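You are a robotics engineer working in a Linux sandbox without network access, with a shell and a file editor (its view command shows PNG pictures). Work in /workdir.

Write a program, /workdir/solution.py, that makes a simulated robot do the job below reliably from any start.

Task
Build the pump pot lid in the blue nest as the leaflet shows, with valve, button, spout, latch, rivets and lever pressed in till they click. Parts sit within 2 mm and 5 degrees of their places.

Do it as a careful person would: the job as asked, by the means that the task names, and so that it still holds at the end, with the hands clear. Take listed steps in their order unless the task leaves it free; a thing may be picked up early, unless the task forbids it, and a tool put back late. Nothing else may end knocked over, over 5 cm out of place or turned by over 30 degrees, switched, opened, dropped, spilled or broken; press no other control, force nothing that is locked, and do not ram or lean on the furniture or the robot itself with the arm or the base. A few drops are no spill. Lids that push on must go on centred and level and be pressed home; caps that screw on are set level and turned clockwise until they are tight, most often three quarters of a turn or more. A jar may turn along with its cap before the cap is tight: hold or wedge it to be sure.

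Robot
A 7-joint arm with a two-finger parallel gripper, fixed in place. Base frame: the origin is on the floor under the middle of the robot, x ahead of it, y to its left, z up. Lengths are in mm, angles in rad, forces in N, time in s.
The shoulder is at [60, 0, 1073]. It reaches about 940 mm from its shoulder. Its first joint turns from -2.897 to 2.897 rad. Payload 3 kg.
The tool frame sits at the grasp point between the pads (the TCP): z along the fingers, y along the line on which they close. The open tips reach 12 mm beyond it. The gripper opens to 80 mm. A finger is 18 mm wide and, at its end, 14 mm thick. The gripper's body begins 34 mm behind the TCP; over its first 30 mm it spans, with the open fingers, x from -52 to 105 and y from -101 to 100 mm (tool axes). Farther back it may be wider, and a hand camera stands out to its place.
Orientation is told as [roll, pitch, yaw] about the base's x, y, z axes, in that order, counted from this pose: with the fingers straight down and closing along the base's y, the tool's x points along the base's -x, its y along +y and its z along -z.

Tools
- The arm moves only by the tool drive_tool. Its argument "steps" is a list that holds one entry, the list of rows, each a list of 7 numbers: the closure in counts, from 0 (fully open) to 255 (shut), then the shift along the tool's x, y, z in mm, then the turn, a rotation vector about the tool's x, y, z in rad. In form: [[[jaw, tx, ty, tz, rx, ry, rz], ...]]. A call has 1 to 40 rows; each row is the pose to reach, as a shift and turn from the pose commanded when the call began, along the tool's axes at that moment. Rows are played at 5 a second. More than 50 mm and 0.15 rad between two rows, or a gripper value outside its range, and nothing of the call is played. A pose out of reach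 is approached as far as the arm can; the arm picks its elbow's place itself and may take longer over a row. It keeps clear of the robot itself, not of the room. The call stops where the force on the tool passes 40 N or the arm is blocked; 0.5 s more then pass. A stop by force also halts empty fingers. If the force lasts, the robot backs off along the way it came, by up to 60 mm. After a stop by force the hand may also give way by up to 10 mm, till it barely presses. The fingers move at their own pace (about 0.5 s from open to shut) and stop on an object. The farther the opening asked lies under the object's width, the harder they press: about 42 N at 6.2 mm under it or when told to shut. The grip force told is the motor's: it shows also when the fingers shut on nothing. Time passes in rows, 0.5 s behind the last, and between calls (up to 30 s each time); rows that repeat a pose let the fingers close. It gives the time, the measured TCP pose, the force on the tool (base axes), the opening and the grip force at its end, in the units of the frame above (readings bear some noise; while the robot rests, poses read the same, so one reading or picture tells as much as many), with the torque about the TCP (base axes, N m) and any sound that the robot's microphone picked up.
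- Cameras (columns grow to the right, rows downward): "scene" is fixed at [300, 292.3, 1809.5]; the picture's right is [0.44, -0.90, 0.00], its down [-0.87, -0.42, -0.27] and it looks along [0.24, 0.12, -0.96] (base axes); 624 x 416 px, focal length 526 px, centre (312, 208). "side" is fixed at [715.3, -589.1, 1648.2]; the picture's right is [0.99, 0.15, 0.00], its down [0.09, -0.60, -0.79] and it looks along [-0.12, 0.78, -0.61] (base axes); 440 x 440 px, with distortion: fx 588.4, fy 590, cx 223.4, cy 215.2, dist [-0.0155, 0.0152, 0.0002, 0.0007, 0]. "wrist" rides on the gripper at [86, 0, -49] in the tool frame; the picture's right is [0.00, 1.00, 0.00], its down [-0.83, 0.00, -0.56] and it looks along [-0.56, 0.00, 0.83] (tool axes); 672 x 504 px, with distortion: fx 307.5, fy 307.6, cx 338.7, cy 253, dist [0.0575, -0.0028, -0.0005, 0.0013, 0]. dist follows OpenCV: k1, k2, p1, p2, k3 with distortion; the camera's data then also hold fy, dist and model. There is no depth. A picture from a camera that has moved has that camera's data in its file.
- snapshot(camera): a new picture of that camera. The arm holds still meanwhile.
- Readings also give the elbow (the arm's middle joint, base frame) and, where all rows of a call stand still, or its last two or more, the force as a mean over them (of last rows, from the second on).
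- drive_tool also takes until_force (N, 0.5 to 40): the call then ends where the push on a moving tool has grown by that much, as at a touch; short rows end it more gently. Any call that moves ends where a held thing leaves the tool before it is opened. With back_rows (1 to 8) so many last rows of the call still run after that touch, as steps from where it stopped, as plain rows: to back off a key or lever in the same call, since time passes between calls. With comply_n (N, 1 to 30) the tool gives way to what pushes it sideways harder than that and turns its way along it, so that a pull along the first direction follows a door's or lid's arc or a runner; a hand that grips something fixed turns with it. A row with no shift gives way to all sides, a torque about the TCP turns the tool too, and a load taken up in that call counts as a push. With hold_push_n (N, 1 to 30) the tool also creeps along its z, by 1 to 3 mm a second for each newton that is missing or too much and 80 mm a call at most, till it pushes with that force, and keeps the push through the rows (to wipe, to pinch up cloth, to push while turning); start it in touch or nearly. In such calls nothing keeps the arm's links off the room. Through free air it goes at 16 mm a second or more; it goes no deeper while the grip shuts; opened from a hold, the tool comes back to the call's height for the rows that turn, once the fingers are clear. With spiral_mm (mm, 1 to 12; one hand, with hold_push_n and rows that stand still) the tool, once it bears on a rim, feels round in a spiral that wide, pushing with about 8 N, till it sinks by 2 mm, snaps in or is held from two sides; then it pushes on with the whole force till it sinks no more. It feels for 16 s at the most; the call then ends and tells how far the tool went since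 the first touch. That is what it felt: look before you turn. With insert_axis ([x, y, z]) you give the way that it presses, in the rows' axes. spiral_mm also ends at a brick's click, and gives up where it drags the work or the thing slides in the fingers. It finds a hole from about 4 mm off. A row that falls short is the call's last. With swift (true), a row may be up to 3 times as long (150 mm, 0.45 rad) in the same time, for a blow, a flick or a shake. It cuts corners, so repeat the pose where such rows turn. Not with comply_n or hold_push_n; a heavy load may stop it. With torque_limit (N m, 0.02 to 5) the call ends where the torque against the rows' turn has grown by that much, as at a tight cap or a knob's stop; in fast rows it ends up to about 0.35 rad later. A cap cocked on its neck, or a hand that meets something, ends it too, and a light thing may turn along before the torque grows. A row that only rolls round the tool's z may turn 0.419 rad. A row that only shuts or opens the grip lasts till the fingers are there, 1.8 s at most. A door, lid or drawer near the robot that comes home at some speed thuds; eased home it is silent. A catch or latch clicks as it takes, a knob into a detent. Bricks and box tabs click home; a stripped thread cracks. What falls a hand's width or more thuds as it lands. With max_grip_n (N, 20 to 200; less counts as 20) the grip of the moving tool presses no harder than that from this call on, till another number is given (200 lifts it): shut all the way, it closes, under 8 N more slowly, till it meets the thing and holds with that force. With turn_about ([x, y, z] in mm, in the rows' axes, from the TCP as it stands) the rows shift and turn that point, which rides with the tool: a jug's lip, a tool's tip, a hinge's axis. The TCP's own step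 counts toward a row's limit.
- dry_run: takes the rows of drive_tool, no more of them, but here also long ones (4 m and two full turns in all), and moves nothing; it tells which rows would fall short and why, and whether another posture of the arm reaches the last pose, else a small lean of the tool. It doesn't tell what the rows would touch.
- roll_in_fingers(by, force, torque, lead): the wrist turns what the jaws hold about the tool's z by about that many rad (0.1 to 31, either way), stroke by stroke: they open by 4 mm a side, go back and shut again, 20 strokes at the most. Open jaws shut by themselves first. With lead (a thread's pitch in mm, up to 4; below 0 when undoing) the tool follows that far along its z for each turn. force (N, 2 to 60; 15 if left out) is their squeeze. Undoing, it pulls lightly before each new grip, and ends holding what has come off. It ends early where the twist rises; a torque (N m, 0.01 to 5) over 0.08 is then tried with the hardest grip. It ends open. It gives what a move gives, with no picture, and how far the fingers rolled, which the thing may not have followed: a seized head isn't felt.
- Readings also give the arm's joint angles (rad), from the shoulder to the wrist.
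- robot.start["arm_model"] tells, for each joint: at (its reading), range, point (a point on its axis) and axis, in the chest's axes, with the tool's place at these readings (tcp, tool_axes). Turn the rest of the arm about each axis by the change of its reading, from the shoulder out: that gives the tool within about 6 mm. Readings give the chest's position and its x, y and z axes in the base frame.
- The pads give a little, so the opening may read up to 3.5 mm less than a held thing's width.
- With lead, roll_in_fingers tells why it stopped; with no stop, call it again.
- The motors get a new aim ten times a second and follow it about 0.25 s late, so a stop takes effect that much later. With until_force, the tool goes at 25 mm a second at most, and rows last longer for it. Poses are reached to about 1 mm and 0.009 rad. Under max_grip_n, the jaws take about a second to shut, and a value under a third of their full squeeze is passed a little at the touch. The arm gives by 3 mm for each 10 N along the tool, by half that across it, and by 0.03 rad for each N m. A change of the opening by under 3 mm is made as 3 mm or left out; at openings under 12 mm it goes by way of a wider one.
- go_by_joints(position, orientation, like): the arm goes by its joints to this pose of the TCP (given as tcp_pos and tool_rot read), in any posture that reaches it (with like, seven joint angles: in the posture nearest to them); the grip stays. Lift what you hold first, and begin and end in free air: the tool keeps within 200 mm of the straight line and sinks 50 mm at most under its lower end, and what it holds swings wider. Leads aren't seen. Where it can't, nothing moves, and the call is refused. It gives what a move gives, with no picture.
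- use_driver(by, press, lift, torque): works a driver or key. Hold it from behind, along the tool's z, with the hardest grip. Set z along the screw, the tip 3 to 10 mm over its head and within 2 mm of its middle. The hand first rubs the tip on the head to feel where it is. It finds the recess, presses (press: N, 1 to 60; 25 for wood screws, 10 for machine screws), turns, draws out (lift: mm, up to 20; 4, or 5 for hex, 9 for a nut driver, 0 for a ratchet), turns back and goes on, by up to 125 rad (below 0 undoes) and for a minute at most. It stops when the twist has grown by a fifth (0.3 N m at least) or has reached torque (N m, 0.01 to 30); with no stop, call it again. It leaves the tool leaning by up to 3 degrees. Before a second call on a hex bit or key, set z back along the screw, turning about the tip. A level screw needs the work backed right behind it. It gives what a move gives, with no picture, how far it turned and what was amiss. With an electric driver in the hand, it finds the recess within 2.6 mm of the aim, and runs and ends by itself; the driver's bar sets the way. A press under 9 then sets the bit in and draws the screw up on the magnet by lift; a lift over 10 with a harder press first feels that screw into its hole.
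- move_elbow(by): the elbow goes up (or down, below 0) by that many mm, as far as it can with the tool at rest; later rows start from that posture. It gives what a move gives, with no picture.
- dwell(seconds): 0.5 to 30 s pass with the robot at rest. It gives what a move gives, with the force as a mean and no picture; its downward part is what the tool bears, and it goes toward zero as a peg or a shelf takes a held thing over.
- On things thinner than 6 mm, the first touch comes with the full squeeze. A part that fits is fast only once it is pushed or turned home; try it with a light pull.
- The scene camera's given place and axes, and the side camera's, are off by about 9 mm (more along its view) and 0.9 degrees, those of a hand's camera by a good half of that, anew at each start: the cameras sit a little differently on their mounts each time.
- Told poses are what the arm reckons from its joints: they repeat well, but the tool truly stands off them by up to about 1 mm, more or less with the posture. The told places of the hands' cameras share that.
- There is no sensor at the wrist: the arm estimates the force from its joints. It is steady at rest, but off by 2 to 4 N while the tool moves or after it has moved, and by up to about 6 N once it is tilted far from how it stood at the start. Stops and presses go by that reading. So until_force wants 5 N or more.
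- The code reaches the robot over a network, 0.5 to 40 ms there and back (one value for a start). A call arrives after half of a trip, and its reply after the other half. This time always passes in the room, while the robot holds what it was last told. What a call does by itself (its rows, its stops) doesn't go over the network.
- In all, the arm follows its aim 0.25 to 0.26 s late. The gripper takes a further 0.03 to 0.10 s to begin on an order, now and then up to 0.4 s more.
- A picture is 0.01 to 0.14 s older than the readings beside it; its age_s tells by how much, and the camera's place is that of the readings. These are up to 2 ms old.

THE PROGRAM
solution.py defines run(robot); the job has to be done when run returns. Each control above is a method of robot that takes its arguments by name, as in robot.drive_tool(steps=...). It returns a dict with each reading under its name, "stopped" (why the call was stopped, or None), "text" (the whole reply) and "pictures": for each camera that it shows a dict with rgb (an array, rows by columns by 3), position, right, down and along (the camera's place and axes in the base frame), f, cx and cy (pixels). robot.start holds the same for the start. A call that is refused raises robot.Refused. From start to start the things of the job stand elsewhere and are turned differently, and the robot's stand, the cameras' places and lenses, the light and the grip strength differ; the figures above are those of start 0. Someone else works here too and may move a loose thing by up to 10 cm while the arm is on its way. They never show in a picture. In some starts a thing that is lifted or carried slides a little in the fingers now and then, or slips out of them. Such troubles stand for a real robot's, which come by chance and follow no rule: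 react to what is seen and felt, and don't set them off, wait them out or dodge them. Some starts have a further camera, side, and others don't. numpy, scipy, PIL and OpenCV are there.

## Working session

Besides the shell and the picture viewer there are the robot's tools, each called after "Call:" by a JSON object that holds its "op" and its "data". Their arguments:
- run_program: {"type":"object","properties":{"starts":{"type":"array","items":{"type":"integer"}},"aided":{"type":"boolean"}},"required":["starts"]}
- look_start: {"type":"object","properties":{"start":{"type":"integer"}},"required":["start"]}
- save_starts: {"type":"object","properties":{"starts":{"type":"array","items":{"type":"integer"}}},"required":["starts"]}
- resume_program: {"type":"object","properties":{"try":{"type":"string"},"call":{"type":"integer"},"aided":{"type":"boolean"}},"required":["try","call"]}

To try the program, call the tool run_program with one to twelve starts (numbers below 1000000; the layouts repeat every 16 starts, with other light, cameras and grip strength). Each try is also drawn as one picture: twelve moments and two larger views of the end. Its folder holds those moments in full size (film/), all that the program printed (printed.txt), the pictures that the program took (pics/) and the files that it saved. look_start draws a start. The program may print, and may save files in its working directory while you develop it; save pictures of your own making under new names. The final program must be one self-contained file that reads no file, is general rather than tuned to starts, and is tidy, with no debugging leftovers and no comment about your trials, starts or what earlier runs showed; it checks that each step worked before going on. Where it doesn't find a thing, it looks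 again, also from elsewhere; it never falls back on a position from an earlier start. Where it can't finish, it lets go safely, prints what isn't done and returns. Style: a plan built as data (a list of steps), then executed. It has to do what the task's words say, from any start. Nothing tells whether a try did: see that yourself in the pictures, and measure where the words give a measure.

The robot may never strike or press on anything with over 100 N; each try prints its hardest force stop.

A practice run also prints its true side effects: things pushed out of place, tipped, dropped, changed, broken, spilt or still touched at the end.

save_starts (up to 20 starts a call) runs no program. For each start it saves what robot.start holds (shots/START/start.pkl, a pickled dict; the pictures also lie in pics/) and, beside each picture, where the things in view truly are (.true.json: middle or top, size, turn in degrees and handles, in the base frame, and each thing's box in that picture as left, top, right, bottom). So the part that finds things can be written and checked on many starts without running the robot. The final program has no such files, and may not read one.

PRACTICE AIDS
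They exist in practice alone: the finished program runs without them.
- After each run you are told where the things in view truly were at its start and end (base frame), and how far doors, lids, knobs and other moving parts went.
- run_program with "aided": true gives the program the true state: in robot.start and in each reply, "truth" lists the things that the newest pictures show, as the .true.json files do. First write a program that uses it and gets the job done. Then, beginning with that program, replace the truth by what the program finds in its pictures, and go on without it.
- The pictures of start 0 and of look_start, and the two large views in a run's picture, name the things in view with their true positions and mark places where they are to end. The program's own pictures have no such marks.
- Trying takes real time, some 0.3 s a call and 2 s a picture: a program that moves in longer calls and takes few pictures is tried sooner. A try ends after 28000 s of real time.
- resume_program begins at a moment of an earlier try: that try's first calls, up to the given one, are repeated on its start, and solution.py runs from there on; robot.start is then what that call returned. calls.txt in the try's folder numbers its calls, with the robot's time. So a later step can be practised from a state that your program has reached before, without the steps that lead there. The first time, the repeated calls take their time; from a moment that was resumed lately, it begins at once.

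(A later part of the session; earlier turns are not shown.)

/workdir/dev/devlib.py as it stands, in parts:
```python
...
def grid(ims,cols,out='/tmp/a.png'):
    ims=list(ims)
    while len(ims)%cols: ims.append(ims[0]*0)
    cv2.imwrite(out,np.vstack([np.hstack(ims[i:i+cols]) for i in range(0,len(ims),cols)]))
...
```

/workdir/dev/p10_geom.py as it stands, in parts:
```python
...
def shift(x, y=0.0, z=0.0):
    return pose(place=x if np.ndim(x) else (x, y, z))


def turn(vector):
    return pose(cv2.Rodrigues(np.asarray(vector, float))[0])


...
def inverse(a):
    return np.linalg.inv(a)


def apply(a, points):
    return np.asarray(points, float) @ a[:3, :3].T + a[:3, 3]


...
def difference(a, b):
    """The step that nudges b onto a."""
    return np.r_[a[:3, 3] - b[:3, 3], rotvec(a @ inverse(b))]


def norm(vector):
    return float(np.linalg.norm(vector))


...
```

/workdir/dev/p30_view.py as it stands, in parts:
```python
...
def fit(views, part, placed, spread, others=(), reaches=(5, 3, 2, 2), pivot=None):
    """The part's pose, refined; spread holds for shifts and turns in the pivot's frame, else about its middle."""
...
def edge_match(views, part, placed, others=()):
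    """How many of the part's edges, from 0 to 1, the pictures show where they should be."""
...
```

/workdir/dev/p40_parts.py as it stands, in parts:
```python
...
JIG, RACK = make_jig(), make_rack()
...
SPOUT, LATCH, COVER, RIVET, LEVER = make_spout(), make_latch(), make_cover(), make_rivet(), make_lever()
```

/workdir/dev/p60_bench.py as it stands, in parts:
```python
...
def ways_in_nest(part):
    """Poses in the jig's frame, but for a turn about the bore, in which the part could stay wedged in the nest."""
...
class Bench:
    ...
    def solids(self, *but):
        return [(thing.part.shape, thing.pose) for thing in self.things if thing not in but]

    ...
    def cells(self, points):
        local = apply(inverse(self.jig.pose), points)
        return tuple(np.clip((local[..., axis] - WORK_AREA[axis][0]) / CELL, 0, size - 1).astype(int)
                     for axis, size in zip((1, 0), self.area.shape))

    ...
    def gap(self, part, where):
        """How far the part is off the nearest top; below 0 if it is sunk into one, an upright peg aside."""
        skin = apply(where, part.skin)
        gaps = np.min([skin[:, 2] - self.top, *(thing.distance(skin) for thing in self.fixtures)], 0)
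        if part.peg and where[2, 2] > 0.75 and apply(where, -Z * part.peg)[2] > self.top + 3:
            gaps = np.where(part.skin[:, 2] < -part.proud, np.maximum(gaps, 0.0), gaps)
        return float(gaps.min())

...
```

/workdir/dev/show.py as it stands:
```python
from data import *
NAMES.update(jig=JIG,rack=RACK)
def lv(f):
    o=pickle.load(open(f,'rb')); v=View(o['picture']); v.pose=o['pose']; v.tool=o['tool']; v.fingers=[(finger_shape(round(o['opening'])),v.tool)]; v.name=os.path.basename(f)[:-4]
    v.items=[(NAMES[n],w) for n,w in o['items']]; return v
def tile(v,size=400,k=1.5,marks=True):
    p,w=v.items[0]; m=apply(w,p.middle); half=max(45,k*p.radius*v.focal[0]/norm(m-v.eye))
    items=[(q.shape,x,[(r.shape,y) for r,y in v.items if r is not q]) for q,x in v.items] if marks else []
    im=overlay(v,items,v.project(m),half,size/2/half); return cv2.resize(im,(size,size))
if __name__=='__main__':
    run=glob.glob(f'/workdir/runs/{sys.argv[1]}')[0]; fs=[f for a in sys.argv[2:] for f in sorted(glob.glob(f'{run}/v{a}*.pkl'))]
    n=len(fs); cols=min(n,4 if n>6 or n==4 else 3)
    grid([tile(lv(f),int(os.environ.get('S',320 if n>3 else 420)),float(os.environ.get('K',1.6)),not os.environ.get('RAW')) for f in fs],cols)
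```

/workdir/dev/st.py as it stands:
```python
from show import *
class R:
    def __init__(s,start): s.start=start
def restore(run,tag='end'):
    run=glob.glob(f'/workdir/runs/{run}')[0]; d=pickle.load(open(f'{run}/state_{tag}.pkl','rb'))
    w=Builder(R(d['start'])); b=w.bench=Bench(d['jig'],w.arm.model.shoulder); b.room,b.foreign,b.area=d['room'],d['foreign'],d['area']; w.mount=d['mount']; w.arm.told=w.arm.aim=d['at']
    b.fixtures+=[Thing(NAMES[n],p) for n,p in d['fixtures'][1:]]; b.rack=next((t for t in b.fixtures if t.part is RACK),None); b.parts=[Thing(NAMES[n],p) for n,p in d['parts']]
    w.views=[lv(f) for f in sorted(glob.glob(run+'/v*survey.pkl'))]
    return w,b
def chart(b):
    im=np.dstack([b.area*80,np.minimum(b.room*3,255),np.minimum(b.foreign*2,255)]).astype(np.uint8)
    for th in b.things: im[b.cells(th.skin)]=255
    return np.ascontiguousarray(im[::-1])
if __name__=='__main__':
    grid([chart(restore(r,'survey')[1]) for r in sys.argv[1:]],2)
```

```bash
cd /workdir/runs; for r in 022_start35 022_start32 020_start18 020_start29; do echo == $r; ls $r | grep -v '^v[0-9]' | tr '\n' ' '; tail -4 $r/say.txt | cut -c1-150; ls -la --time-style=full-iso $r/say.txt; done; ls -la --time-style=full-iso 022_*/say.txt 022_*/v000*
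```

```text
== 022_start35
pics printed.txt say.txt solution.py state_prepared.pkl state_survey.pkl  near [-0.4 0.3] [0.4 -.14]
 down [0.6 .03 1.3] [1.1 -1.2 1.3] ['stopped in row 5: touch']
   pushing 8.88 [.10 .10 -1.3] [-0.5 -4.7 16.1] ['heard: snap']
 pressed -0.08
-rw-r--r-- 1 agent agent 5998 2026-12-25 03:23:24.172510759 +0000 022_start35/say.txt
== 022_start32
pics printed.txt say.txt solution.py state_prepared.pkl state_survey.pkl  down [0.6 0.7 1.2] [-0.6 -1.3 5.7] []
   pushing 9.96 [0.7 1.3 -2.0] [.10 1.3 19.6] ['heard: snap']
 pressed 0.13
 SEATED latch 91 0.79 base 0.73 [-0.4 -0.4 0.4] tilt 1.11 yaw 0.13 err [0.2 0.5 1.0]
-rw-r--r-- 1 agent agent 6529 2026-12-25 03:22:30.036510759 +0000 022_start32/say.txt
== 020_start18
pics printed.txt say.txt solution.py state_prepared.pkl state_survey.pkl  base 0.88 [-.13 -0.3 .03 -.00 -.00 -.00]
 near [0.5 -0.5] [0.3 -0.4]
 down [0.7 -.13 9.4] [1.7 -0.5 0.2] ['stopped in row 8: touch']
 FEEL [-1.5 4.3 5.6] [-4.6 -4.2 8.6] ['since the first touch: [-1.7, 4.2, -3.0]']
-rw-r--r-- 1 agent agent 10232 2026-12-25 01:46:15.152510759 +0000 020_start18/say.txt
== 020_start29
pics printed.txt say.txt solution.py state_prepared.pkl state_survey.pkl  down [.11 0.2 1.1] [-2.2 -1.2 4.7] []
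   pushing 12.72 [0.5 -0.3 -2.7] [-7.0 -2.3 25.3] ['heard: snap']
 pressed -1.48
 SEATED valve 82 0.80 base 0.74 [-.06 .11 .00] tilt 0.82 yaw -0.00 err [-0.8 2.1 -.10]
-rw-r--r-- 1 agent agent 5430 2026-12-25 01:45:00.360510759 +0000 020_start29/say.txt
-rw-r--r-- 1 agent agent    6529 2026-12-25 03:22:30.036510759 +0000 022_start32/say.txt
-rw-r--r-- 1 agent agent 1017069 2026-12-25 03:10:57.689804689 +0000 022_start32/v000survey.pkl
-rw-r--r-- 1 agent agent   10675 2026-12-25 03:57:57.832510759 +0000 022_start33/say.txt
-rw-r--r-- 1 agent agent 1017069 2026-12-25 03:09:57.744510759 +0000 022_start33/v000survey.pkl
-rw-r--r-- 1 agent agent   11479 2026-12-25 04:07:46.520510759 +0000 022_start34/say.txt
-rw-r--r-- 1 agent agent 1017069 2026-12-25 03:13:20.474111044 +0000 022_start34/v000survey.pkl
-rw-r--r-- 1 agent agent    5998 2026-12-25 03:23:24.172510759 +0000 022_start35/say.txt
-rw-r--r-- 1 agent agent 1017069 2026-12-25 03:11:05.853841712 +0000 022_start35/v000survey.pkl
-rw-r--r-- 1 agent agent    9815 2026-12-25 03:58:47.132510759 +0000 022_start36/say.txt
-rw-r--r-- 1 agent agent 1017069 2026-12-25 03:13:15.626184670 +0000 022_start36/v000survey.pkl
-rw-r--r-- 1 agent agent   12182 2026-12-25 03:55:50.736510759 +0000 022_start37/say.txt
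-rw-r--r-- 1 agent agent 1017069 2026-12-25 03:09:47.108510759 +0000 022_start37/v000survey.pkl
-rw-r--r-- 1 agent agent   10112 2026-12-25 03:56:48.880510759 +0000 022_start40/say.txt
-rw-r--r-- 1 agent agent 1017069 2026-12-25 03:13:49.784510759 +0000 022_start40/v000survey.pkl
-rw-r--r-- 1 agent agent   10716 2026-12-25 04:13:59.852510759 +0000 022_start42/say.txt
-rw-r--r-- 1 agent agent 1017069 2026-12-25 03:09:35.560510759 +0000 022_start42/v000survey.pkl
-rw-r--r-- 1 agent agent   15175 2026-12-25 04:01:50.960510759 +0000 022_start44/say.txt
-rw-r--r-- 1 agent agent 1017069 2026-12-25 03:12:09.980510759 +0000 022_start44/v000survey.pkl
-rw-r--r-- 1 agent agent   10467 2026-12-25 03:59:52.032510759 +0000 022_start45/say.txt
-rw-r--r-- 1 agent agent 1017069 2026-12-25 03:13:55.424510759 +0000 022_start45/v000survey.pkl
```

```bash
cd /workdir/runs; cut -c1-140 022_start34/say.txt | grep -v '^ \(base\|near\|hover\|grip\|load\)' | head -70
```

```text
mount [3.6 3.2 -3.9] top 750.21 jig1.00 rac0.76 cov0.77 hou0.65 bel0.84 but0.73 lat0.65 lev0.80 val0.71 spr0.70 spo0.74 riv0.81 riv0.80 riv0
inspect spout 9 [(0.64, 0), (0.37, 8), (0.62, 1)] err [-.10 0.9 0.2]
 move spout 0.20 w 33 lean -3 0 short 0.00 ASIDE
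 down [0.2 -0.3 1.2] [-0.5 0.7 -0.6] ['stopped in row 2: touch']
inspect spout 13 [(0.72, 0)] err [0.2 1.4 .10]
 move spout 2.63 w 33 lean 45 -45 short 6.76 RACK
 down [-0.3 0.7 7.0] [-0.8 2.0 -3.7] []
inspect spout 17 [(0.61, 1), (0.61, 1), (0.61, 1), (0.53, 299)] err [-0.4 2.3 -0.5]
inspect latch 19 [(0.62, 1), (0.62, 1), (0.66, 1)] err [0.3 -0.7 -2.3]
inspect rivet 21 [(0.81, 0)] err [-0.3 1.4 1.1]
GONE latch
inspect latch 23 [(0.66, 0), (0.62, 0), (0.66, 0)] err [0.3 -0.8 -2.4]
 move rivet 1.67 w 6 lean 10 10 short 0.00 ASIDE
 down [.06 0.4 .01] [-2.3 1.5 4.3] []
inspect rivet 27 [(0.81, 1)] err [-0.7 2.1 0.3]
 move rivet 3.90 w 13 lean -25 65 short 7.00 RACK
 down [-0.2 -0.5 7.0] [-1.0 2.0 3.2] []
inspect rivet 31 [(0.49, 0), (0.69, 0)] err [-0.3 1.4 .00]
inspect rivet 33 [(0.84, 0)] err [-0.5 1.2 0.8]
 move rivet 4.67 w 13 lean -25 65 short 6.03 RACK
 down [-.03 -.08 5.9] [1.2 -0.6 0.3] []
inspect rivet 37 [(0.64, 0), (0.65, 1), (0.65, 1)] err [-0.9 1.5 1.5]
inspect rivet 39 [(0.79, 0)] err [-0.9 2.1 0.4]
 move rivet 0.14 w 13 lean 0 0 short 0.00 ASIDE
 down [-.07 0.7 -0.3] [-1.4 0.8 -0.2] ['stopped in row 2: touch']
inspect rivet 43 [(0.84, 2)] err [.00 1.8 0.7]
 move rivet 3.43 w 13 lean 45 -45 short 6.64 RACK
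 down [-.12 0.8 7.3] [-1.1 3.5 0.5] []
inspect rivet 47 [(0.68, 1), (0.7, 2)] err [-0.7 2.1 1.4]
inspect latch 49 [(0.72, 0)] err [0.3 -0.7 -2.3]
inspect housing 51 [(0.61, 1), (0.61, 1), (0.61, 1)] err [-0.5 1.1 -0.6]
 move housing 0.41 w 3.00 lean -15 -15 short 0.00 JIG
 down [0.7 0.4 12.1] [-1.0 0.8 2.1] ['stopped in row 9: touch']
 FEEL [-0.2 2.5 4.4] [-1.4 0.9 3.9] ['since the first touch: [-0.4, 2.2, -7.4]', 'd bears again, or is held from two sides']
 down [-0.4 1.3 10.3] [-0.6 0.3 2.1] ['stopped in row 10: touch']
 FEEL [-0.5 2.3 5.2] [-2.2 0.6 1.8] ['since the first touch: [-0.3, 1.6, -4.8]', 'd bears again, or is held from two sides']
TROUBLE the housing doesn't go in
inspect housing 56 [(0.62, 2), (0.62, 2), (0.62, 2)] err [-0.4 1.1 -0.6]
 move housing 0.43 w 3.00 lean 20 20 short 0.00 JIG
 down [-.08 1.0 8.7] [-1.1 1.2 1.0] ['stopped in row 9: touch']
 FEEL [-5.9 -.12 3.9] [-3.3 .00 2.3] ['ince the first touch: [-5.6, -1.3, -4.3]', 'd bears again, or is held from two sides']
 down [-0.2 1.2 8.7] [-2.5 0.8 3.0] ['stopped in row 8: touch']
 FEEL [-4.3 -1.4 4.4] [-2.5 2.2 5.6] ['ince the first touch: [-3.9, -2.4, -3.9]']
TROUBLE the housing doesn't go in
inspect housing 61 [(0.62, 0), (0.61, 0), (0.62, 0)] err [-0.6 0.9 -0.5]
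 move housing 1.17 w 3.00 lean -30 -30 short 0.00 JIG
 down [0.5 0.7 8.8] [-3.1 0.8 3.4] ['stopped in row 9: touch']
 FEEL [2.5 7.0 0.7] [-3.4 -1.7 5.5] [' since the first touch: [1.8, 6.7, -7.9]', 'd bears again, or is held from two sides']
 SEATED housing 65 0.44 base 0.82 [-.08 0.6 8.0] tilt 2.39 yaw -0.28 err [-0.6 0.5 -0.4]
inspect housing 67 [(0.6, 1), (0.19, 31)] err [-0.5 1.2 -0.4]
 move housing 0.15 w 3.00 lean 1 -5 short 0.00 JIG
 down [.03 0.6 8.7] [-2.1 0.7 0.5] ['stopped in row 9: touch']
 FEEL [-6.1 -2.8 3.3] [2.9 -2.7 8.5] ['ince the first touch: [-5.8, -3.1, -5.0]']
 down [-0.2 0.6 9.0] [-2.5 1.7 1.0] ['stopped in row 9: touch']
 FEEL [-2.2 -1.0 6.6] [-2.9 2.6 5.3] ['ince the first touch: [-2.1, -1.2, -2.1]']
TROUBLE the housing doesn't go in
inspect housing 73 [(0.62, 1), (0.18, 12)] err [-1.0 1.2 -0.4]
 move housing 0.16 w 3.00 lean 6 0 short 0.00 JIG
 down [0.3 0.3 8.9] [-1.1 0.8 0.4] ['stopped in row 9: touch']
 FEEL [1.8 -1.1 6.1] [-4.5 -0.2 6.7] ['since the first touch: [1.2, -1.4, -2.5]']
 down [1.0 -.10 8.6] [-1.8 -0.2 0.2] ['stopped in row 9: touch']
 FEEL [4.1 -3.1 5.4] [-0.4 9.4 4.8] ['since the first touch: [3.6, -2.7, -2.9]']
TROUBLE the housing doesn't go in
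inspect housing 79 [(0.58, 5), (0.14, 13)] err [.00 1.9 -1.0]
 move housing 0.24 w 3.00 lean -11 -15 short 0.00 JIG
 down [0.9 0.4 8.8] [-1.4 -1.0 3.0] ['stopped in row 8: touch']
 FEEL [2.1 1.0 6.4] [-3.5 -4.0 7.7] [' since the first touch: [0.9, 0.7, -2.0]']
 down [-.03 -0.3 9.2] [-1.4 -0.2 1.1] ['stopped in row 9: touch']
 FEEL [3.1 -3.5 6.0] [-5.9 3.5 6.2] ['since the first touch: [2.8, -3.0, -2.7]']
TROUBLE the housing doesn't go in
```

```bash
cd /workdir/dev; export OMP_NUM_THREADS=1; K=2.0 S=420 python show.py 022_start34 019 020 049 050; cp /tmp/a.png /tmp/b.png; RAW=1 K=2.0 S=420 python show.py 022_start34 019 020 049 050; python -c "
import cv2,numpy as np
cv2.imwrite('/tmp/a.png',np.vstack([cv2.imread('/tmp/a.png'),cv2.imread('/tmp/b.png')])[:, :1260])"
```

```text
(no output)
```

View /tmp/a.png

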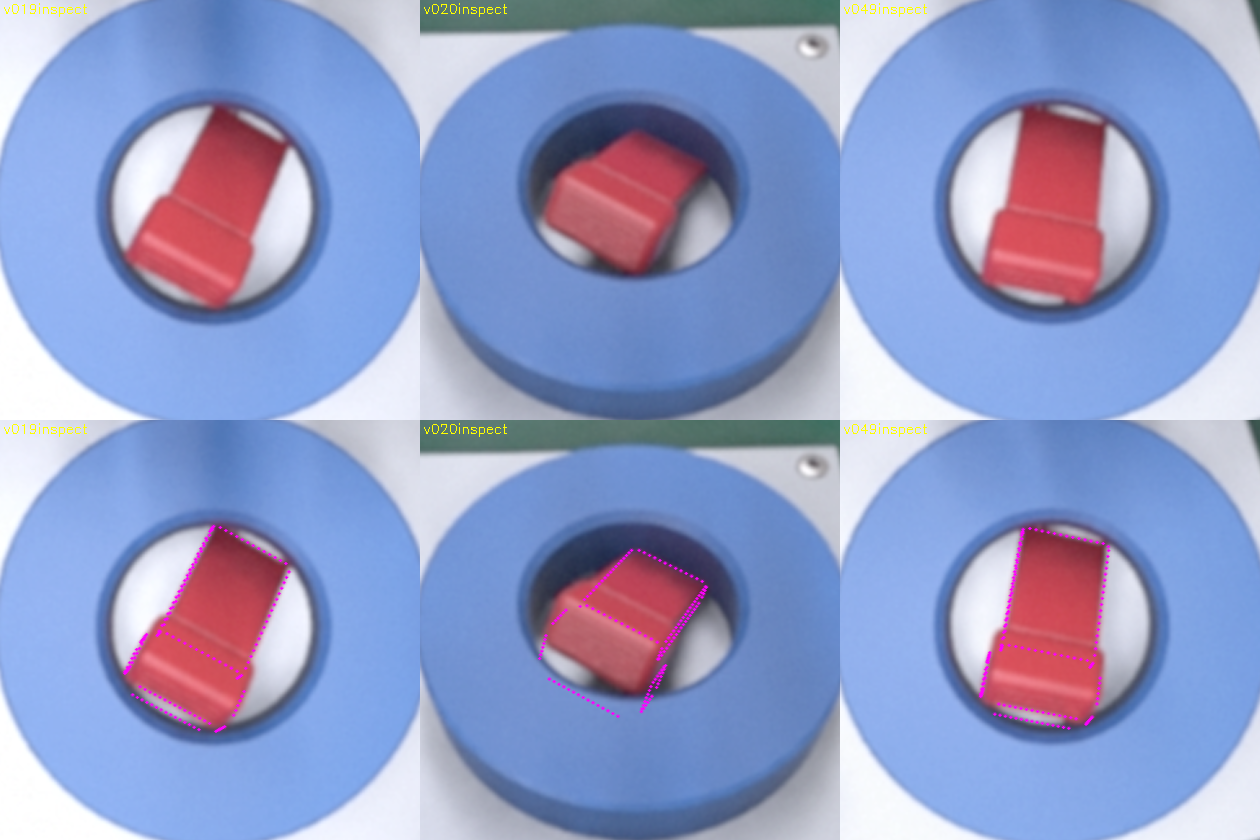

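```bash
cd /workdir/dev; export OMP_NUM_THREADS=1; cat > n1.py <<'E'
from st import *
w,b=restore('022_start34','survey')
t=next(x for x in b.parts if x.part is LATCH); b.parts.remove(t)
V=lambda *ns:[lv(glob.glob(f'/workdir/runs/022_start34/v{k:03d}*.pkl')[0]) for k in ns]
vs=V(19,20,23,24,49,50); w0=vs[0].items[0][1]; J=inverse(b.jig.pose); oth=b.solids()
def d(x): 
    s=apply(J@x,LATCH.skin); return f'mid {apply(J@x,LATCH.middle).round(1)} up {x[2,:3].round(2)} z {s[:,2].min():.1f}..{s[:,2].max():.1f} gap {b.gap(LATCH,x):.1f} e {edge_match(vs,LATCH,x,oth):.2f} e2 {edge_match(vs[:2],LATCH,x,oth):.2f}'
print(d(w0))
rng=np.random.default_rng(0); R=[]
for k in range(60):
    m=apply(w0,LATCH.middle); g=shift(m+rng.normal(0,1.5,3)+2*Z)@turn(rng.normal(0,.15,3))@shift(-m)@w0
    x=fit(vs,LATCH,g,(3,3,3,.15,.15,.15),oth,(4,3,2,2)); R.append((edge_match(vs,LATCH,x,oth),x))
R.sort(key=lambda r:-r[0]); last=[]
for e,x in R[:30]:
    if all(norm(difference(x,y)*(1,1,1,20,20,20))>1 for y in last): print(d(x)); last.append(x)
print('ways'); 
for x in ways_in_nest(LATCH):
    if x[2,1]<-.5 and abs(x[2,0])<.3: s=apply(x,LATCH.skin); print(apply(x,LATCH.middle).round(1),x[2,:3].round(2),s[:,2].min().round(1),s[:,2].max().round(1))
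ts=[]
for x in last[:2]:
    for v in vs[:2]+vs[3:4]: v.items=[(LATCH,x),(JIG,b.jig.pose)]; ts.append(tile(v,420,1.3))
grid(ts,3)
E
python n1.py
```

```text
mid [ 0.5 -0.9 14.5] up [ 0.09 -0.92  0.37] z 7.9..28.3 gap -0.5 e 0.67 e2 0.66
mid [-1.4  0.3 17. ] up [ 0.07 -0.82  0.57] z 6.4..33.3 gap -1.6 e 0.78 e2 0.78
mid [-0.3 -0.2 18.5] up [ 0.07 -0.81  0.58] z 7.8..34.8 gap -0.4 e 0.75 e2 0.74
mid [ 1.8 -1.3 15.6] up [ 0.05 -0.54  0.84] z -0.7..35.2 gap -4.0 e 0.71 e2 0.72
mid [-0.2 -0.4 17.8] up [ 0.07 -0.83  0.56] z 7.5..33.9 gap -0.5 e 0.70 e2 0.69
mid [-1.1 -0.  16.2] up [ 0.08 -0.85  0.53] z 6.5..32.0 gap -1.5 e 0.70 e2 0.68
mid [ 0.6 -0.9 14.5] up [ 0.08 -0.92  0.38] z 7.9..28.3 gap -0.6 e 0.68 e2 0.67
mid [-0.  -0.2 18.9] up [ 0.11 -0.8   0.58] z 7.7..35.7 gap -0.3 e 0.67 e2 0.69
mid [ 0.2 -0.6 16.7] up [ 0.05 -0.78  0.62] z 5.2..33.4 gap -2.8 e 0.65 e2 0.65
mid [-1.3  0.3 13.8] up [ 0.05 -0.88  0.47] z 5.7..28.5 gap -2.3 e 0.62 e2 0.60
mid [ 1.1 -1.1 15.6] up [ 0.07 -0.92  0.38] z 9.1..29.2 gap -1.1 e 0.62 e2 0.61
ways
[-1.4 -6.8 27.2] [-0.11 -0.54 -0.84] 7.1 48.8
[ 1.3 -7.3 26.7] [ 0.08 -0.58 -0.81] 7.2 47.7
[-3.4 -7.  27.3] [-0.25 -0.55 -0.79] 6.7 49.5
[-0.7 -7.9 26.2] [-0.05 -0.64 -0.77] 7.6 46.4
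[ 0.2  0.2 13.7] [-0.16 -0.98  0.13] 6.6 24.2
[ 0.6  0.5 12.9] [-0.03 -0.98  0.2 ] 7.7 23.4
[ 0.4  0.1 12.5] [-0.23 -0.94  0.24] 6.1 25.4
[ 0.8  0.5 12.3] [ 0.1  -0.96  0.27] 7.2 24.6
[-0.   0.9 12.5] [-0.1  -0.95  0.31] 7.1 25.4
```

```bash
cd /workdir/runs; grep -n "rivet slipped" -B14 -A12 022_start42/say.txt | cut -c1-150; grep -n "thud\|left the tool" 022_start42/log.txt | cut -c1-220
```

```text
41-GONE cover
42-inspect cover 36 [(0.01, 2), (0.03, 36), (0.6, 70)] err [0.9 -0.3 -0.4]
43-inspect cover 38 [(0.83, 1)] err [0.5 .10 -0.4]
44-inspect rivet 40 [(0.86, 0)] err [0.4 .10 0.6]
45- move rivet 1.11 w 13 lean 10 10 short 0.00 ASIDE
46- hover 42 0.85 [.02 .09 .01]
47- grip 11.40 13 [0.8 -0.2 -.06]
48- load 43 0.76 [-0.5 0.9 -0.6] [-.00 -.03 .00] err [-0.2 1.4 -0.8]
49- near [-.12 .03] [-0.7 .06]
50- down [-0.4 0.9 -0.6] [-0.3 0.8 3.1] []
51-inspect rivet 44 [(0.86, 1)] err [0.6 -.00 0.4]
52- move rivet 3.27 w 13 lean -25 65 short 6.45 RACK
53- hover 46 0.80 [.08 -.10 -.11]
54- grip 11.50 13 [-0.4 -0.4 -.04]
55:TROUBLE the rivet slipped out
56-inspect rivet 47 [(0.0, 1), (0.46, 110), (0.43, 115)] err [-3.3 155.1 6.2]
57-search rivet 0.64
58-inspect rivet 51 [(0.34, 1), (0.49, 8), (0.51, 35)] err [-18.9 173.6 8.5]
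59-search rivet 0.61
60-inspect rivet 53 [(0.21, 2), (0.49, 7), (0.45, 9)] err [-13.4 168.4 8.6]
61-search rivet 0.43
62-inspect rivet 55 [(0.26, 2), (0.37, 13), (0.53, 68), (0.51, 46)] err [-21.4 174.6 8.3]
63-search rivet 0.64
64-inspect rivet 61 [(0.31, 1), (0.44, 8), (0.48, 23)] err [-19.3 173.9 8.4]
65-search rivet 0.41
66-inspect rivet 67 [(0.36, 2), (0.41, 8)] err [-13.0 168.5 8.0]
67- move rivet 0.96 w 24.20 lean -5 -5 short 0.07 ASIDE
80:161.0 [435.8 396.5 825.9] [-0.5, 1.3, 0.0] 0.0 [0.78, 0.41, 0.04, 2.23, -0.03, 0.51, -1.26] ['stopped: the held thing left the tool']
176:322.7 [398.9 393.  810.4] [-0.4, 0.0, -1.4] 0.0 [0.82, 0.46, 0.03, 2.14, 0.03, 0.79, -1.45] ['stopped: the held thing left the tool']
177:323.6 [399.7 392.3 810.7] [-1.8, 1.5, -0.3] 19.1 [0.82, 0.46, 0.03, 2.13, 0.04, 0.79, -1.45] ['heard: thud']
```

```bash
cd /workdir/runs; sed -n '160,180p' 022_start42/log.txt | cut -c1-200; cd ../dev; export OMP_NUM_THREADS=1; python st.py 022_start42; cp /tmp/a.png /tmp/b.png; ls ../runs/022_start42/pics | head -3; python - <<'E'
from st import *
w,b=restore('022_start42','survey')
for p in ([398.9,393,810],[449,336,756],[108,259,6]): print(apply(inverse(b.jig.pose),p).round(), b.room[b.cells(np.array(p,float))], b.area[b.cells(np.array(p,float))])
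im=chart(b)
for p in ([398.9,393,810],[449,336,756]):
    r,c=b.cells(np.array(p,float)); cv2.circle(im,(int(c),im.shape[0]-1-int(r)),3,(0,255,255),-1)
v=cv2.imread(sorted(glob.glob('/workdir/runs/022_start42/film/*'))[0])
cv2.imwrite('/tmp/a.png',np.vstack([cv2.resize(im,(896,512)),cv2.resize(v,(896,int(896*v.shape[0]/v.shape[1])))]))
E
```

```text
298.3 [428.3 403.2 775.7] [-1.3, 0.0, 0.4] 11.4 [0.87, 0.55, -0.01, 2.15, -0.36, 0.53, -0.92] []
299.4 [427.5 403.3 770.1] [-0.4, 0.2, 0.5] 11.4 [0.87, 0.56, -0.02, 2.15, -0.37, 0.52, -0.92] []
300.3 [427.7 404.2 766.4] [-0.3, 0.8, 3.1] 11.4 [0.87, 0.57, -0.02, 2.14, -0.37, 0.52, -0.91] []
301.6 [427.9 403.1 765.4] [0.1, 1.2, -0.2] 19.3 [0.87, 0.57, -0.02, 2.14, -0.37, 0.52, -0.91] []
303.5 [427.6 403.3 800.7] [-0.3, 0.2, -1.0] 19.3 [0.86, 0.49, 0.0, 2.17, -0.35, 0.58, -0.93] []
305.1 [403.1 452.  830.3] [-1.1, 0.4, 0.2] 19.3 [1.04, 0.6, 0.02, 1.87, -0.57, 1.11, -0.62] []
305.8 [403.3 452.  830.5] [-1.0, 0.4, 0.2] 19.3 [1.04, 0.6, 0.02, 1.87, -0.57, 1.11, -0.62] []
307.7 [426.4 407.5 842.9] [-1.0, 1.9, -1.3] 19.3 [0.81, 0.37, 0.03, 2.23, -0.02, 0.54, -1.19] []
308.4 [426.1 407.7 842.8] [-1.0, 1.9, -1.2] 19.3 [0.81, 0.37, 0.03, 2.23, -0.02, 0.54, -1.19] []
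312.5 [427.6 403.4 815.9] [-0.9, 2.3, 0.6] 19.3 [0.74, 0.44, 0.05, 2.23, 0.88, 0.53, -2.1] []
313.2 [428.1 403.5 815.6] [-0.9, 1.9, 1.1] 19.3 [0.74, 0.44, 0.04, 2.23, 0.88, 0.53, -2.1] []
315.6 [426.7 402.1 773.1] [0.6, 1.2, 0.9] 19.3 [0.71, 0.55, 0.09, 2.19, 0.94, 0.47, -2.18] []
316.9 [426.6 402.4 765.4] [0.3, 1.7, 1.0] 19.3 [0.7, 0.56, 0.1, 2.18, 0.95, 0.46, -2.19] []
317.9 [426.6 402.3 765.3] [0.0, 1.5, 1.0] 11.5 [0.7, 0.56, 0.1, 2.18, 0.95, 0.46, -2.19] []
319.6 [426.8 402.  795.2] [-0.4, 1.9, -0.8] 11.5 [0.71, 0.49, 0.08, 2.21, 0.9, 0.5, -2.13] []
320.8 [426.4 402.4 845. ] [-1.4, 1.9, -0.8] 11.5 [0.73, 0.36, 0.05, 2.25, 0.82, 0.57, -2.03] []
322.7 [398.9 393.  810.4] [-0.4, 0.0, -1.4] 0.0 [0.82, 0.46, 0.03, 2.14, 0.03, 0.79, -1.45] ['stopped: the held thing left the tool']
323.6 [399.7 392.3 810.7] [-1.8, 1.5, -0.3] 19.1 [0.82, 0.46, 0.03, 2.13, 0.04, 0.79, -1.45] ['heard: thud']
325.6 [399.1 392.2 845.7] [-0.6, 1.0, -0.6] 19.1 [0.81, 0.39, 0.04, 2.14, 0.04, 0.86, -1.44] []
327.5 [361.4 426.4 830.8] [0.4, -0.7, -0.3] 19.1 [1.09, 0.44, 0.0, 2.15, -0.76, 0.91, -0.69] []
328.3 [361.5 426.4 830.8] [0.4, -0.6, -0.4] 19.1 [1.09, 0.44, 0.0, 2.15, -0.76, 0.91, -0.69] []
000_scene.json
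000_scene.png
000_side.json
[  44. -196.   60.] 32.5 True
[ 120. -201.    6.] 27.5 True
[ -67. -496. -744.] 0.0 False
```

View /tmp/a.png

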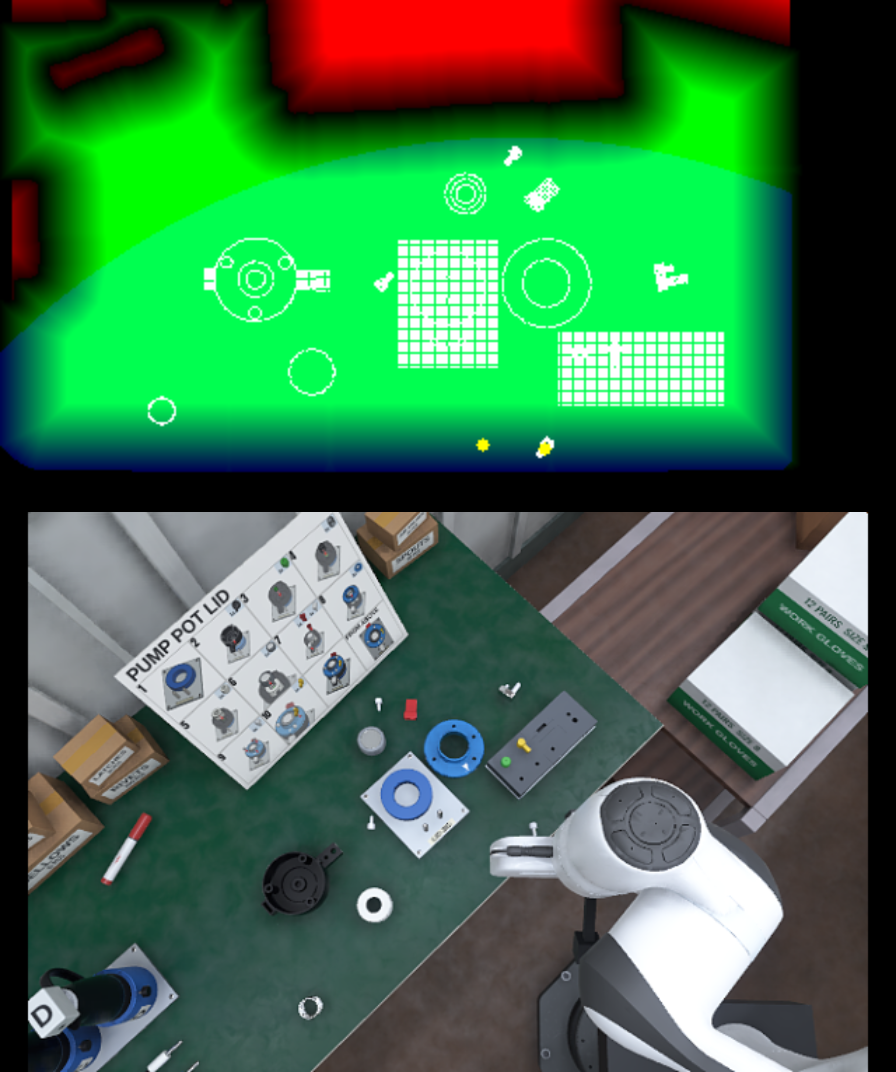

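```bash
cd /workdir/runs; grep -n "housing doesn" -B12 -A8 022_start37/say.txt | cut -c1-150; echo; grep -n "isn't where" -B5 -A5 022_start36/say.txt | cut -c1-150; echo; grep "^ move\|TROUBLE\|GONE\|FEEL" 022_start44/say.txt | cut -c1-100
```

```text
86- hover 61 0.84 [-0.2 -.01 0.2]
87- grip 2.40 3.00 [-0.3 -.03 -0.5]
88- load 62 0.48 [-0.4 0.6 -4.9] [.00 -.01 -.00] err [0.3 -1.7 -0.8]
89- base 0.92 [0.3 -0.2 .08 -.00 -.00 -.00]
90- near [-0.8 0.3] [-0.2 -.03]
91- down [-0.2 0.4 13.7] [0.7 -0.2 0.3] ['stopped in row 7: touch']
92- FEEL [-2.8 -2.5 5.0] [1.6 -2.4 0.4] ['ince the first touch: [-2.6, -3.1, -8.8]', 'd bears again, or is held from two sides']
93- load 63 0.47 [.11 -0.2 .08] [.00 .00 -.00] err [-0.3 -1.2 -.10]
94- base 0.92 [.02 -0.2 -.00 .00 -.00 -.00]
95- near [0.5 1.2] [0.4 0.7]
96- down [0.7 1.1 14.3] [0.3 -1.1 -0.3] ['stopped in row 7: touch']
97- FEEL [-1.8 -2.9 6.4] [.10 -0.2 .00] ['ince the first touch: [-2.3, -4.0, -7.9]', 'd bears again, or is held from two sides']
98:TROUBLE the housing doesn't go in
99-inspect housing 64 [(0.74, 1)] err [0.5 -0.7 -0.8]
100- move housing 0.05 w 3.00 lean 0 0 short 0.00 JIG
101- hover 66 0.82 [.14 .07 0.2]
102- grip 2.40 3.00 [.07 -0.2 -.07]
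103- load 67 0.73 [.12 -.01 -.07] [.00 .01 .00] err [0.4 -1.1 -0.8]
104- base 0.88 [0.3 -.04 .08 -.00 -.00 .00]
105- near [-.08 .08] [-.02 -0.2]
106- down [.07 -.00 .14] [1.6 .10 1.3] []

1-mount [-2.9 -6.9 1.4] top 748.18 jig1.00 rac0.69 cov0.81 hou0.58 bel0.83 but0.63 lat0.77 lev0.78 val0.79 spr0.70 spo0.71 riv0.72 riv0.79 riv0.69
2-inspect spout 9 [(0.62, 2), (0.61, 3), (0.61, 3)] err [0.5 -0.4 -1.1]
3- move spout 0.17 w 33 lean 0 0 short 0.00 ASIDE
4- hover 11 0.00 [-.00 -.00 -.00]
5:TROUBLE the spout isn't where it was
6-inspect spout 12 [(0.0, 1), (0.62, 83), (0.55, 94)] err [.10 -0.3 -1.2]
7-inspect spout 14 [(0.73, 0)] err [-.00 -0.2 -0.9]
8-GONE spring
9-inspect spring 16 [(0.52, 1), (0.53, 1), (0.53, 1)] err [-0.2 .00 -1.3]
10- move spout 0.18 w 33 lean 0 0 short 0.00 ASIDE

 move spout 0.16 w 33 lean 1 0 short 0.00 ASIDE
 move spout 2.65 w 33 lean 45 -45 short 4.99 RACK
 move latch 0.60 w 24 lean 10 10 short 0.00 ASIDE
 move latch 3.39 w 24 lean 40 -50 short 3.79 RACK
 move latch 0.07 w 24 lean -8 5 short 0.00 RACK
 move latch 0.11 w 24 lean -8 5 short 0.00 RACK
 move latch 0.08 w 24 lean -8 5 short 0.00 RACK
 FEEL [0.9 1.9 -1.2] [1.8 .00 1.5] ['since the first touch: [0.4, 0.9, -15.8]', 'd bears again, or i
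 move latch 0.11 w 24 lean -8 5 short 0.00 RACK
 move latch 0.08 w 24 lean -8 5 short 0.00 RACK
 FEEL [2.3 0.8 -0.9] [2.5 1.0 1.1] ['since the first touch: [2.8, 0.9, -15.3]', 'd bears again, or i
 move latch 0.07 w 24 lean -7 5 short 0.00 RACK
 move latch 0.09 w 24 lean -9 5 short 0.00 RACK
 FEEL [1.2 1.5 -1.2] [2.3 1.3 0.5] ['since the first touch: [0.9, 1.5, -15.8]', 'd bears again, or i
 move latch 0.08 w 24 lean -8 5 short 0.00 RACK
 move latch 0.09 w 24 lean -8 5 short 0.00 RACK
 move latch 0.13 w 24 lean -8 5 short 0.00 RACK
 move rivet 0.44 w 13 lean 0 0 short 0.00 ASIDE
 move rivet 3.58 w 13 lean -25 65 short 6.03 RACK
 move rivet 0.42 w 13 lean 0 0 short 0.00 ASIDE
 move rivet 3.88 w 13 lean -25 65 short 6.03 RACK
 move rivet 4.85 w 13 lean -25 65 short 7.00 RACK
 move housing 0.15 w 3.00 lean 0 0 short 0.00 JIG
 move valve 0.23 w 18 lean 0 0 short 0.00 HOUSING
 move spring 0.07 w 33 lean -1 0 short 0.30 HOUSING
 move bellows 0.54 w 56 lean 0 0 short 0.00 HOUSING
 move button 0.01 w 50 lean 0 0 short 0.00 HOUSING
 move latch 0.29 w 24 lean 7 5 short 0.00 HOUSING
 move spout 0.66 w 22 lean 0 0 short 0.00 HOUSING
 move cover 0.27 w 58.80 lean 15 15 short 0.00 HOUSING
 move cover 0.09 w 58.80 lean -3 0 short 0.00 HOUSING
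 move rivet 0.41 w 13 lean 3 10 short 0.00 COVER
 move rivet 0.54 w 13 lean -1 0 short 0.00 COVER
 move rivet 0.42 w 13 lean 2 -5 short 0.00 COVER
 move lever 0.19 w 29.70 lean 0 0 short 0.00 COVER
```

```bash
cd /workdir/runs; grep -n "move cover" -A9 022_start44/say.txt | cut -c1-150; grep -h "SEATED" 022_*/say.txt | awk '{print $2}' | sort | uniq -c; grep -h "SEATED \(cover\|housing\|bellows\|spring\)" 022_start{33,36,37,40,42,44,45}/say.txt | cut -c1-130 | sort
```

```text
255: move cover 0.27 w 58.80 lean 15 15 short 0.00 HOUSING
256- hover 150 0.79 [.10 -.12 0.3]
257- grip 58.20 58.80 [0.2 0.2 2.0]
258- load 151 0.69 [.04 -0.2 -0.2] [.01 -.01 -.02] err [-2.0 -.10 -.00]
259- base 0.76 [0.4 0.5 .12 -.00 -.00 .00]
260- near [0.5 0.7] [0.5 0.2]
261- down [0.3 1.2 3.7] [3.9 0.6 2.2] ['stopped in row 12: touch']
262- SEATED cover 152 0.76 base 0.67 [0.6 -.01 3.3] tilt 3.10 yaw 3.05 err [-1.7 -0.4 -1.0]
263- touch cover 2.26 [.10 0.9 6.1] []
264-   pushing 8.72 [.10 0.8 -0.7] [-0.9 -1.6 18.7] []
--
268: move cover 0.09 w 58.80 lean -3 0 short 0.00 HOUSING
269- hover 158 0.79 [0.2 0.4 -.04]
270- grip 58.20 58.80 [-0.4 -.14 -0.2]
271- load 159 0.70 [-.15 .05 .08] [.00 .00 .01] err [-1.5 0.2 -0.8]
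272- base 0.75 [0.7 .14 -.03 -.00 -.00 -.00]
273- near [-0.3 0.4] [-0.7 0.3]
274- down [-0.4 0.9 0.3] [3.2 0.6 3.8] []
275- SEATED cover 160 0.73 base 0.61 [0.2 0.8 -.08] tilt 0.42 yaw 0.45 err [-1.4 -1.0 -0.4]
276-inspect rivet 162 [(0.73, 0)] err [-2.0 .00 0.9]
277- move rivet 0.41 w 13 lean 3 10 short 0.00 COVER
      9 bellows
      8 button
     10 cover
     12 housing
      8 latch
      6 lever
     18 rivet
      7 spout
      9 spring
      9 valve
 SEATED bellows 127 0.84 base 0.85 [-.04 0.4 -.06] tilt 0.20 yaw -0.00 err [-2.0 -0.9 -0.6]
 SEATED bellows 158 0.84 base 0.84 [0.3 0.7 0.2] tilt 0.26 yaw -0.00 err [-.10 0.6 -0.4]
 SEATED bellows 79 0.72 base 0.69 [1.4 .06 .09] tilt 1.65 yaw 0.01 err [1.0 -0.2 -0.3]
 SEATED bellows 84 0.84 base 0.82 [0.8 0.2 .08] tilt 0.14 yaw 0.00 err [.10 -1.5 -1.1]
 SEATED bellows 87 0.84 base 0.81 [-0.3 -0.5 0.2] tilt 0.63 yaw -0.00 err [0.2 -0.2 -0.8]
 SEATED bellows 88 0.82 base 0.79 [-0.5 0.3 0.2] tilt 0.78 yaw -0.00 err [.10 -1.0 -0.5]
 SEATED bellows 95 0.76 base 0.79 [0.7 .09 -0.2] tilt 0.37 yaw 0.00 err [-0.6 -2.2 -0.7]
 SEATED cover 105 0.73 base 0.46 [0.6 -0.2 0.4] tilt 0.06 yaw -1.39 err [0.2 -1.4 0.5]
 SEATED cover 109 0.71 base 0.52 [.03 0.3 1.0] tilt 0.44 yaw 0.18 err [0.7 -1.1 -0.7]
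 SEATED cover 112 0.79 base 0.71 [1.5 1.6 -.12] tilt 0.37 yaw -0.55 err [-0.6 -0.3 -0.8]
 SEATED cover 114 0.74 base 0.75 [1.0 1.3 .12] tilt 0.30 yaw -0.58 err [-.10 -0.5 -0.5]
 SEATED cover 119 0.68 base 0.54 [0.3 -2.0 .03] tilt 0.45 yaw -0.71 err [-0.8 -1.1 -.10]
 SEATED cover 119 0.77 base 0.71 [1.5 0.2 -0.2] tilt 0.49 yaw 0.40 err [0.2 -2.1 -0.2]
 SEATED cover 152 0.76 base 0.67 [0.6 -.01 3.3] tilt 3.10 yaw 3.05 err [-1.7 -0.4 -1.0]
 SEATED cover 154 0.76 base 0.48 [1.2 -0.4 3.3] tilt 3.14 yaw 3.31 err [-2.2 -1.4 -0.9]
 SEATED cover 160 0.73 base 0.61 [0.2 0.8 -.08] tilt 0.42 yaw 0.45 err [-1.4 -1.0 -0.4]
 SEATED cover 183 0.79 base 0.72 [.12 -0.2 .13] tilt 0.24 yaw 0.28 err [0.6 0.5 -.10]
 SEATED housing 109 0.86 base 0.96 [0.2 0.2 -.06] tilt 0.11 yaw -0.34 err [-1.8 -1.1 -0.3]
 SEATED housing 140 0.84 base 0.92 [-0.2 -0.5 -0.2] tilt 0.05 yaw 0.09 err [-.10 0.5 -0.4]
 SEATED housing 61 0.73 base 0.83 [-0.4 -.06 -0.3] tilt 0.31 yaw 0.18 err [0.6 -0.7 -.00]
 SEATED housing 66 0.81 base 0.84 [0.4 -0.8 1.1] tilt 0.24 yaw -0.26 err [-0.7 -0.5 -0.6]
 SEATED housing 68 0.83 base 0.90 [-.10 -.14 -.13] tilt 0.17 yaw 0.36 err [-0.4 -0.8 -0.7]
 SEATED housing 70 0.78 base 0.84 [.13 0.6 -0.5] tilt 0.09 yaw -0.01 err [-0.7 -1.0 -0.7]
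 SEATED housing 76 0.82 base 0.92 [-0.2 -0.5 -0.2] tilt 0.08 yaw -0.11 err [-.10 -1.9 -0.3]
 SEATED spring 121 0.69 base 0.82 [0.4 0.5 -1.5] tilt 0.58 yaw 0.00 err [-0.6 -0.7 -1.8]
 SEATED spring 152 0.58 base 0.79 [-.08 -.09 -1.3] tilt 1.07 yaw 0.00 err [-0.4 0.4 -1.7]
 SEATED spring 73 0.63 base 0.72 [1.2 -.06 -0.3] tilt 1.77 yaw -0.00 err [1.0 0.2 -0.2]
 SEATED spring 78 0.57 base 0.84 [.03 1.1 -0.5] tilt 0.77 yaw 0.00 err [0.2 -.00 -1.4]
 SEATED spring 81 0.61 base 0.80 [-0.6 -0.4 -0.5] tilt 1.83 yaw -0.00 err [-0.7 -0.9 -1.1]
 SEATED spring 82 0.53 base 0.76 [-.08 -0.8 0.4] tilt 2.16 yaw 0.00 err [-0.7 -1.9 .00]
 SEATED spring 89 0.67 base 0.80 [-0.6 0.8 -1.5] tilt 0.50 yaw 0.00 err [-0.8 -1.4 -1.5]
```

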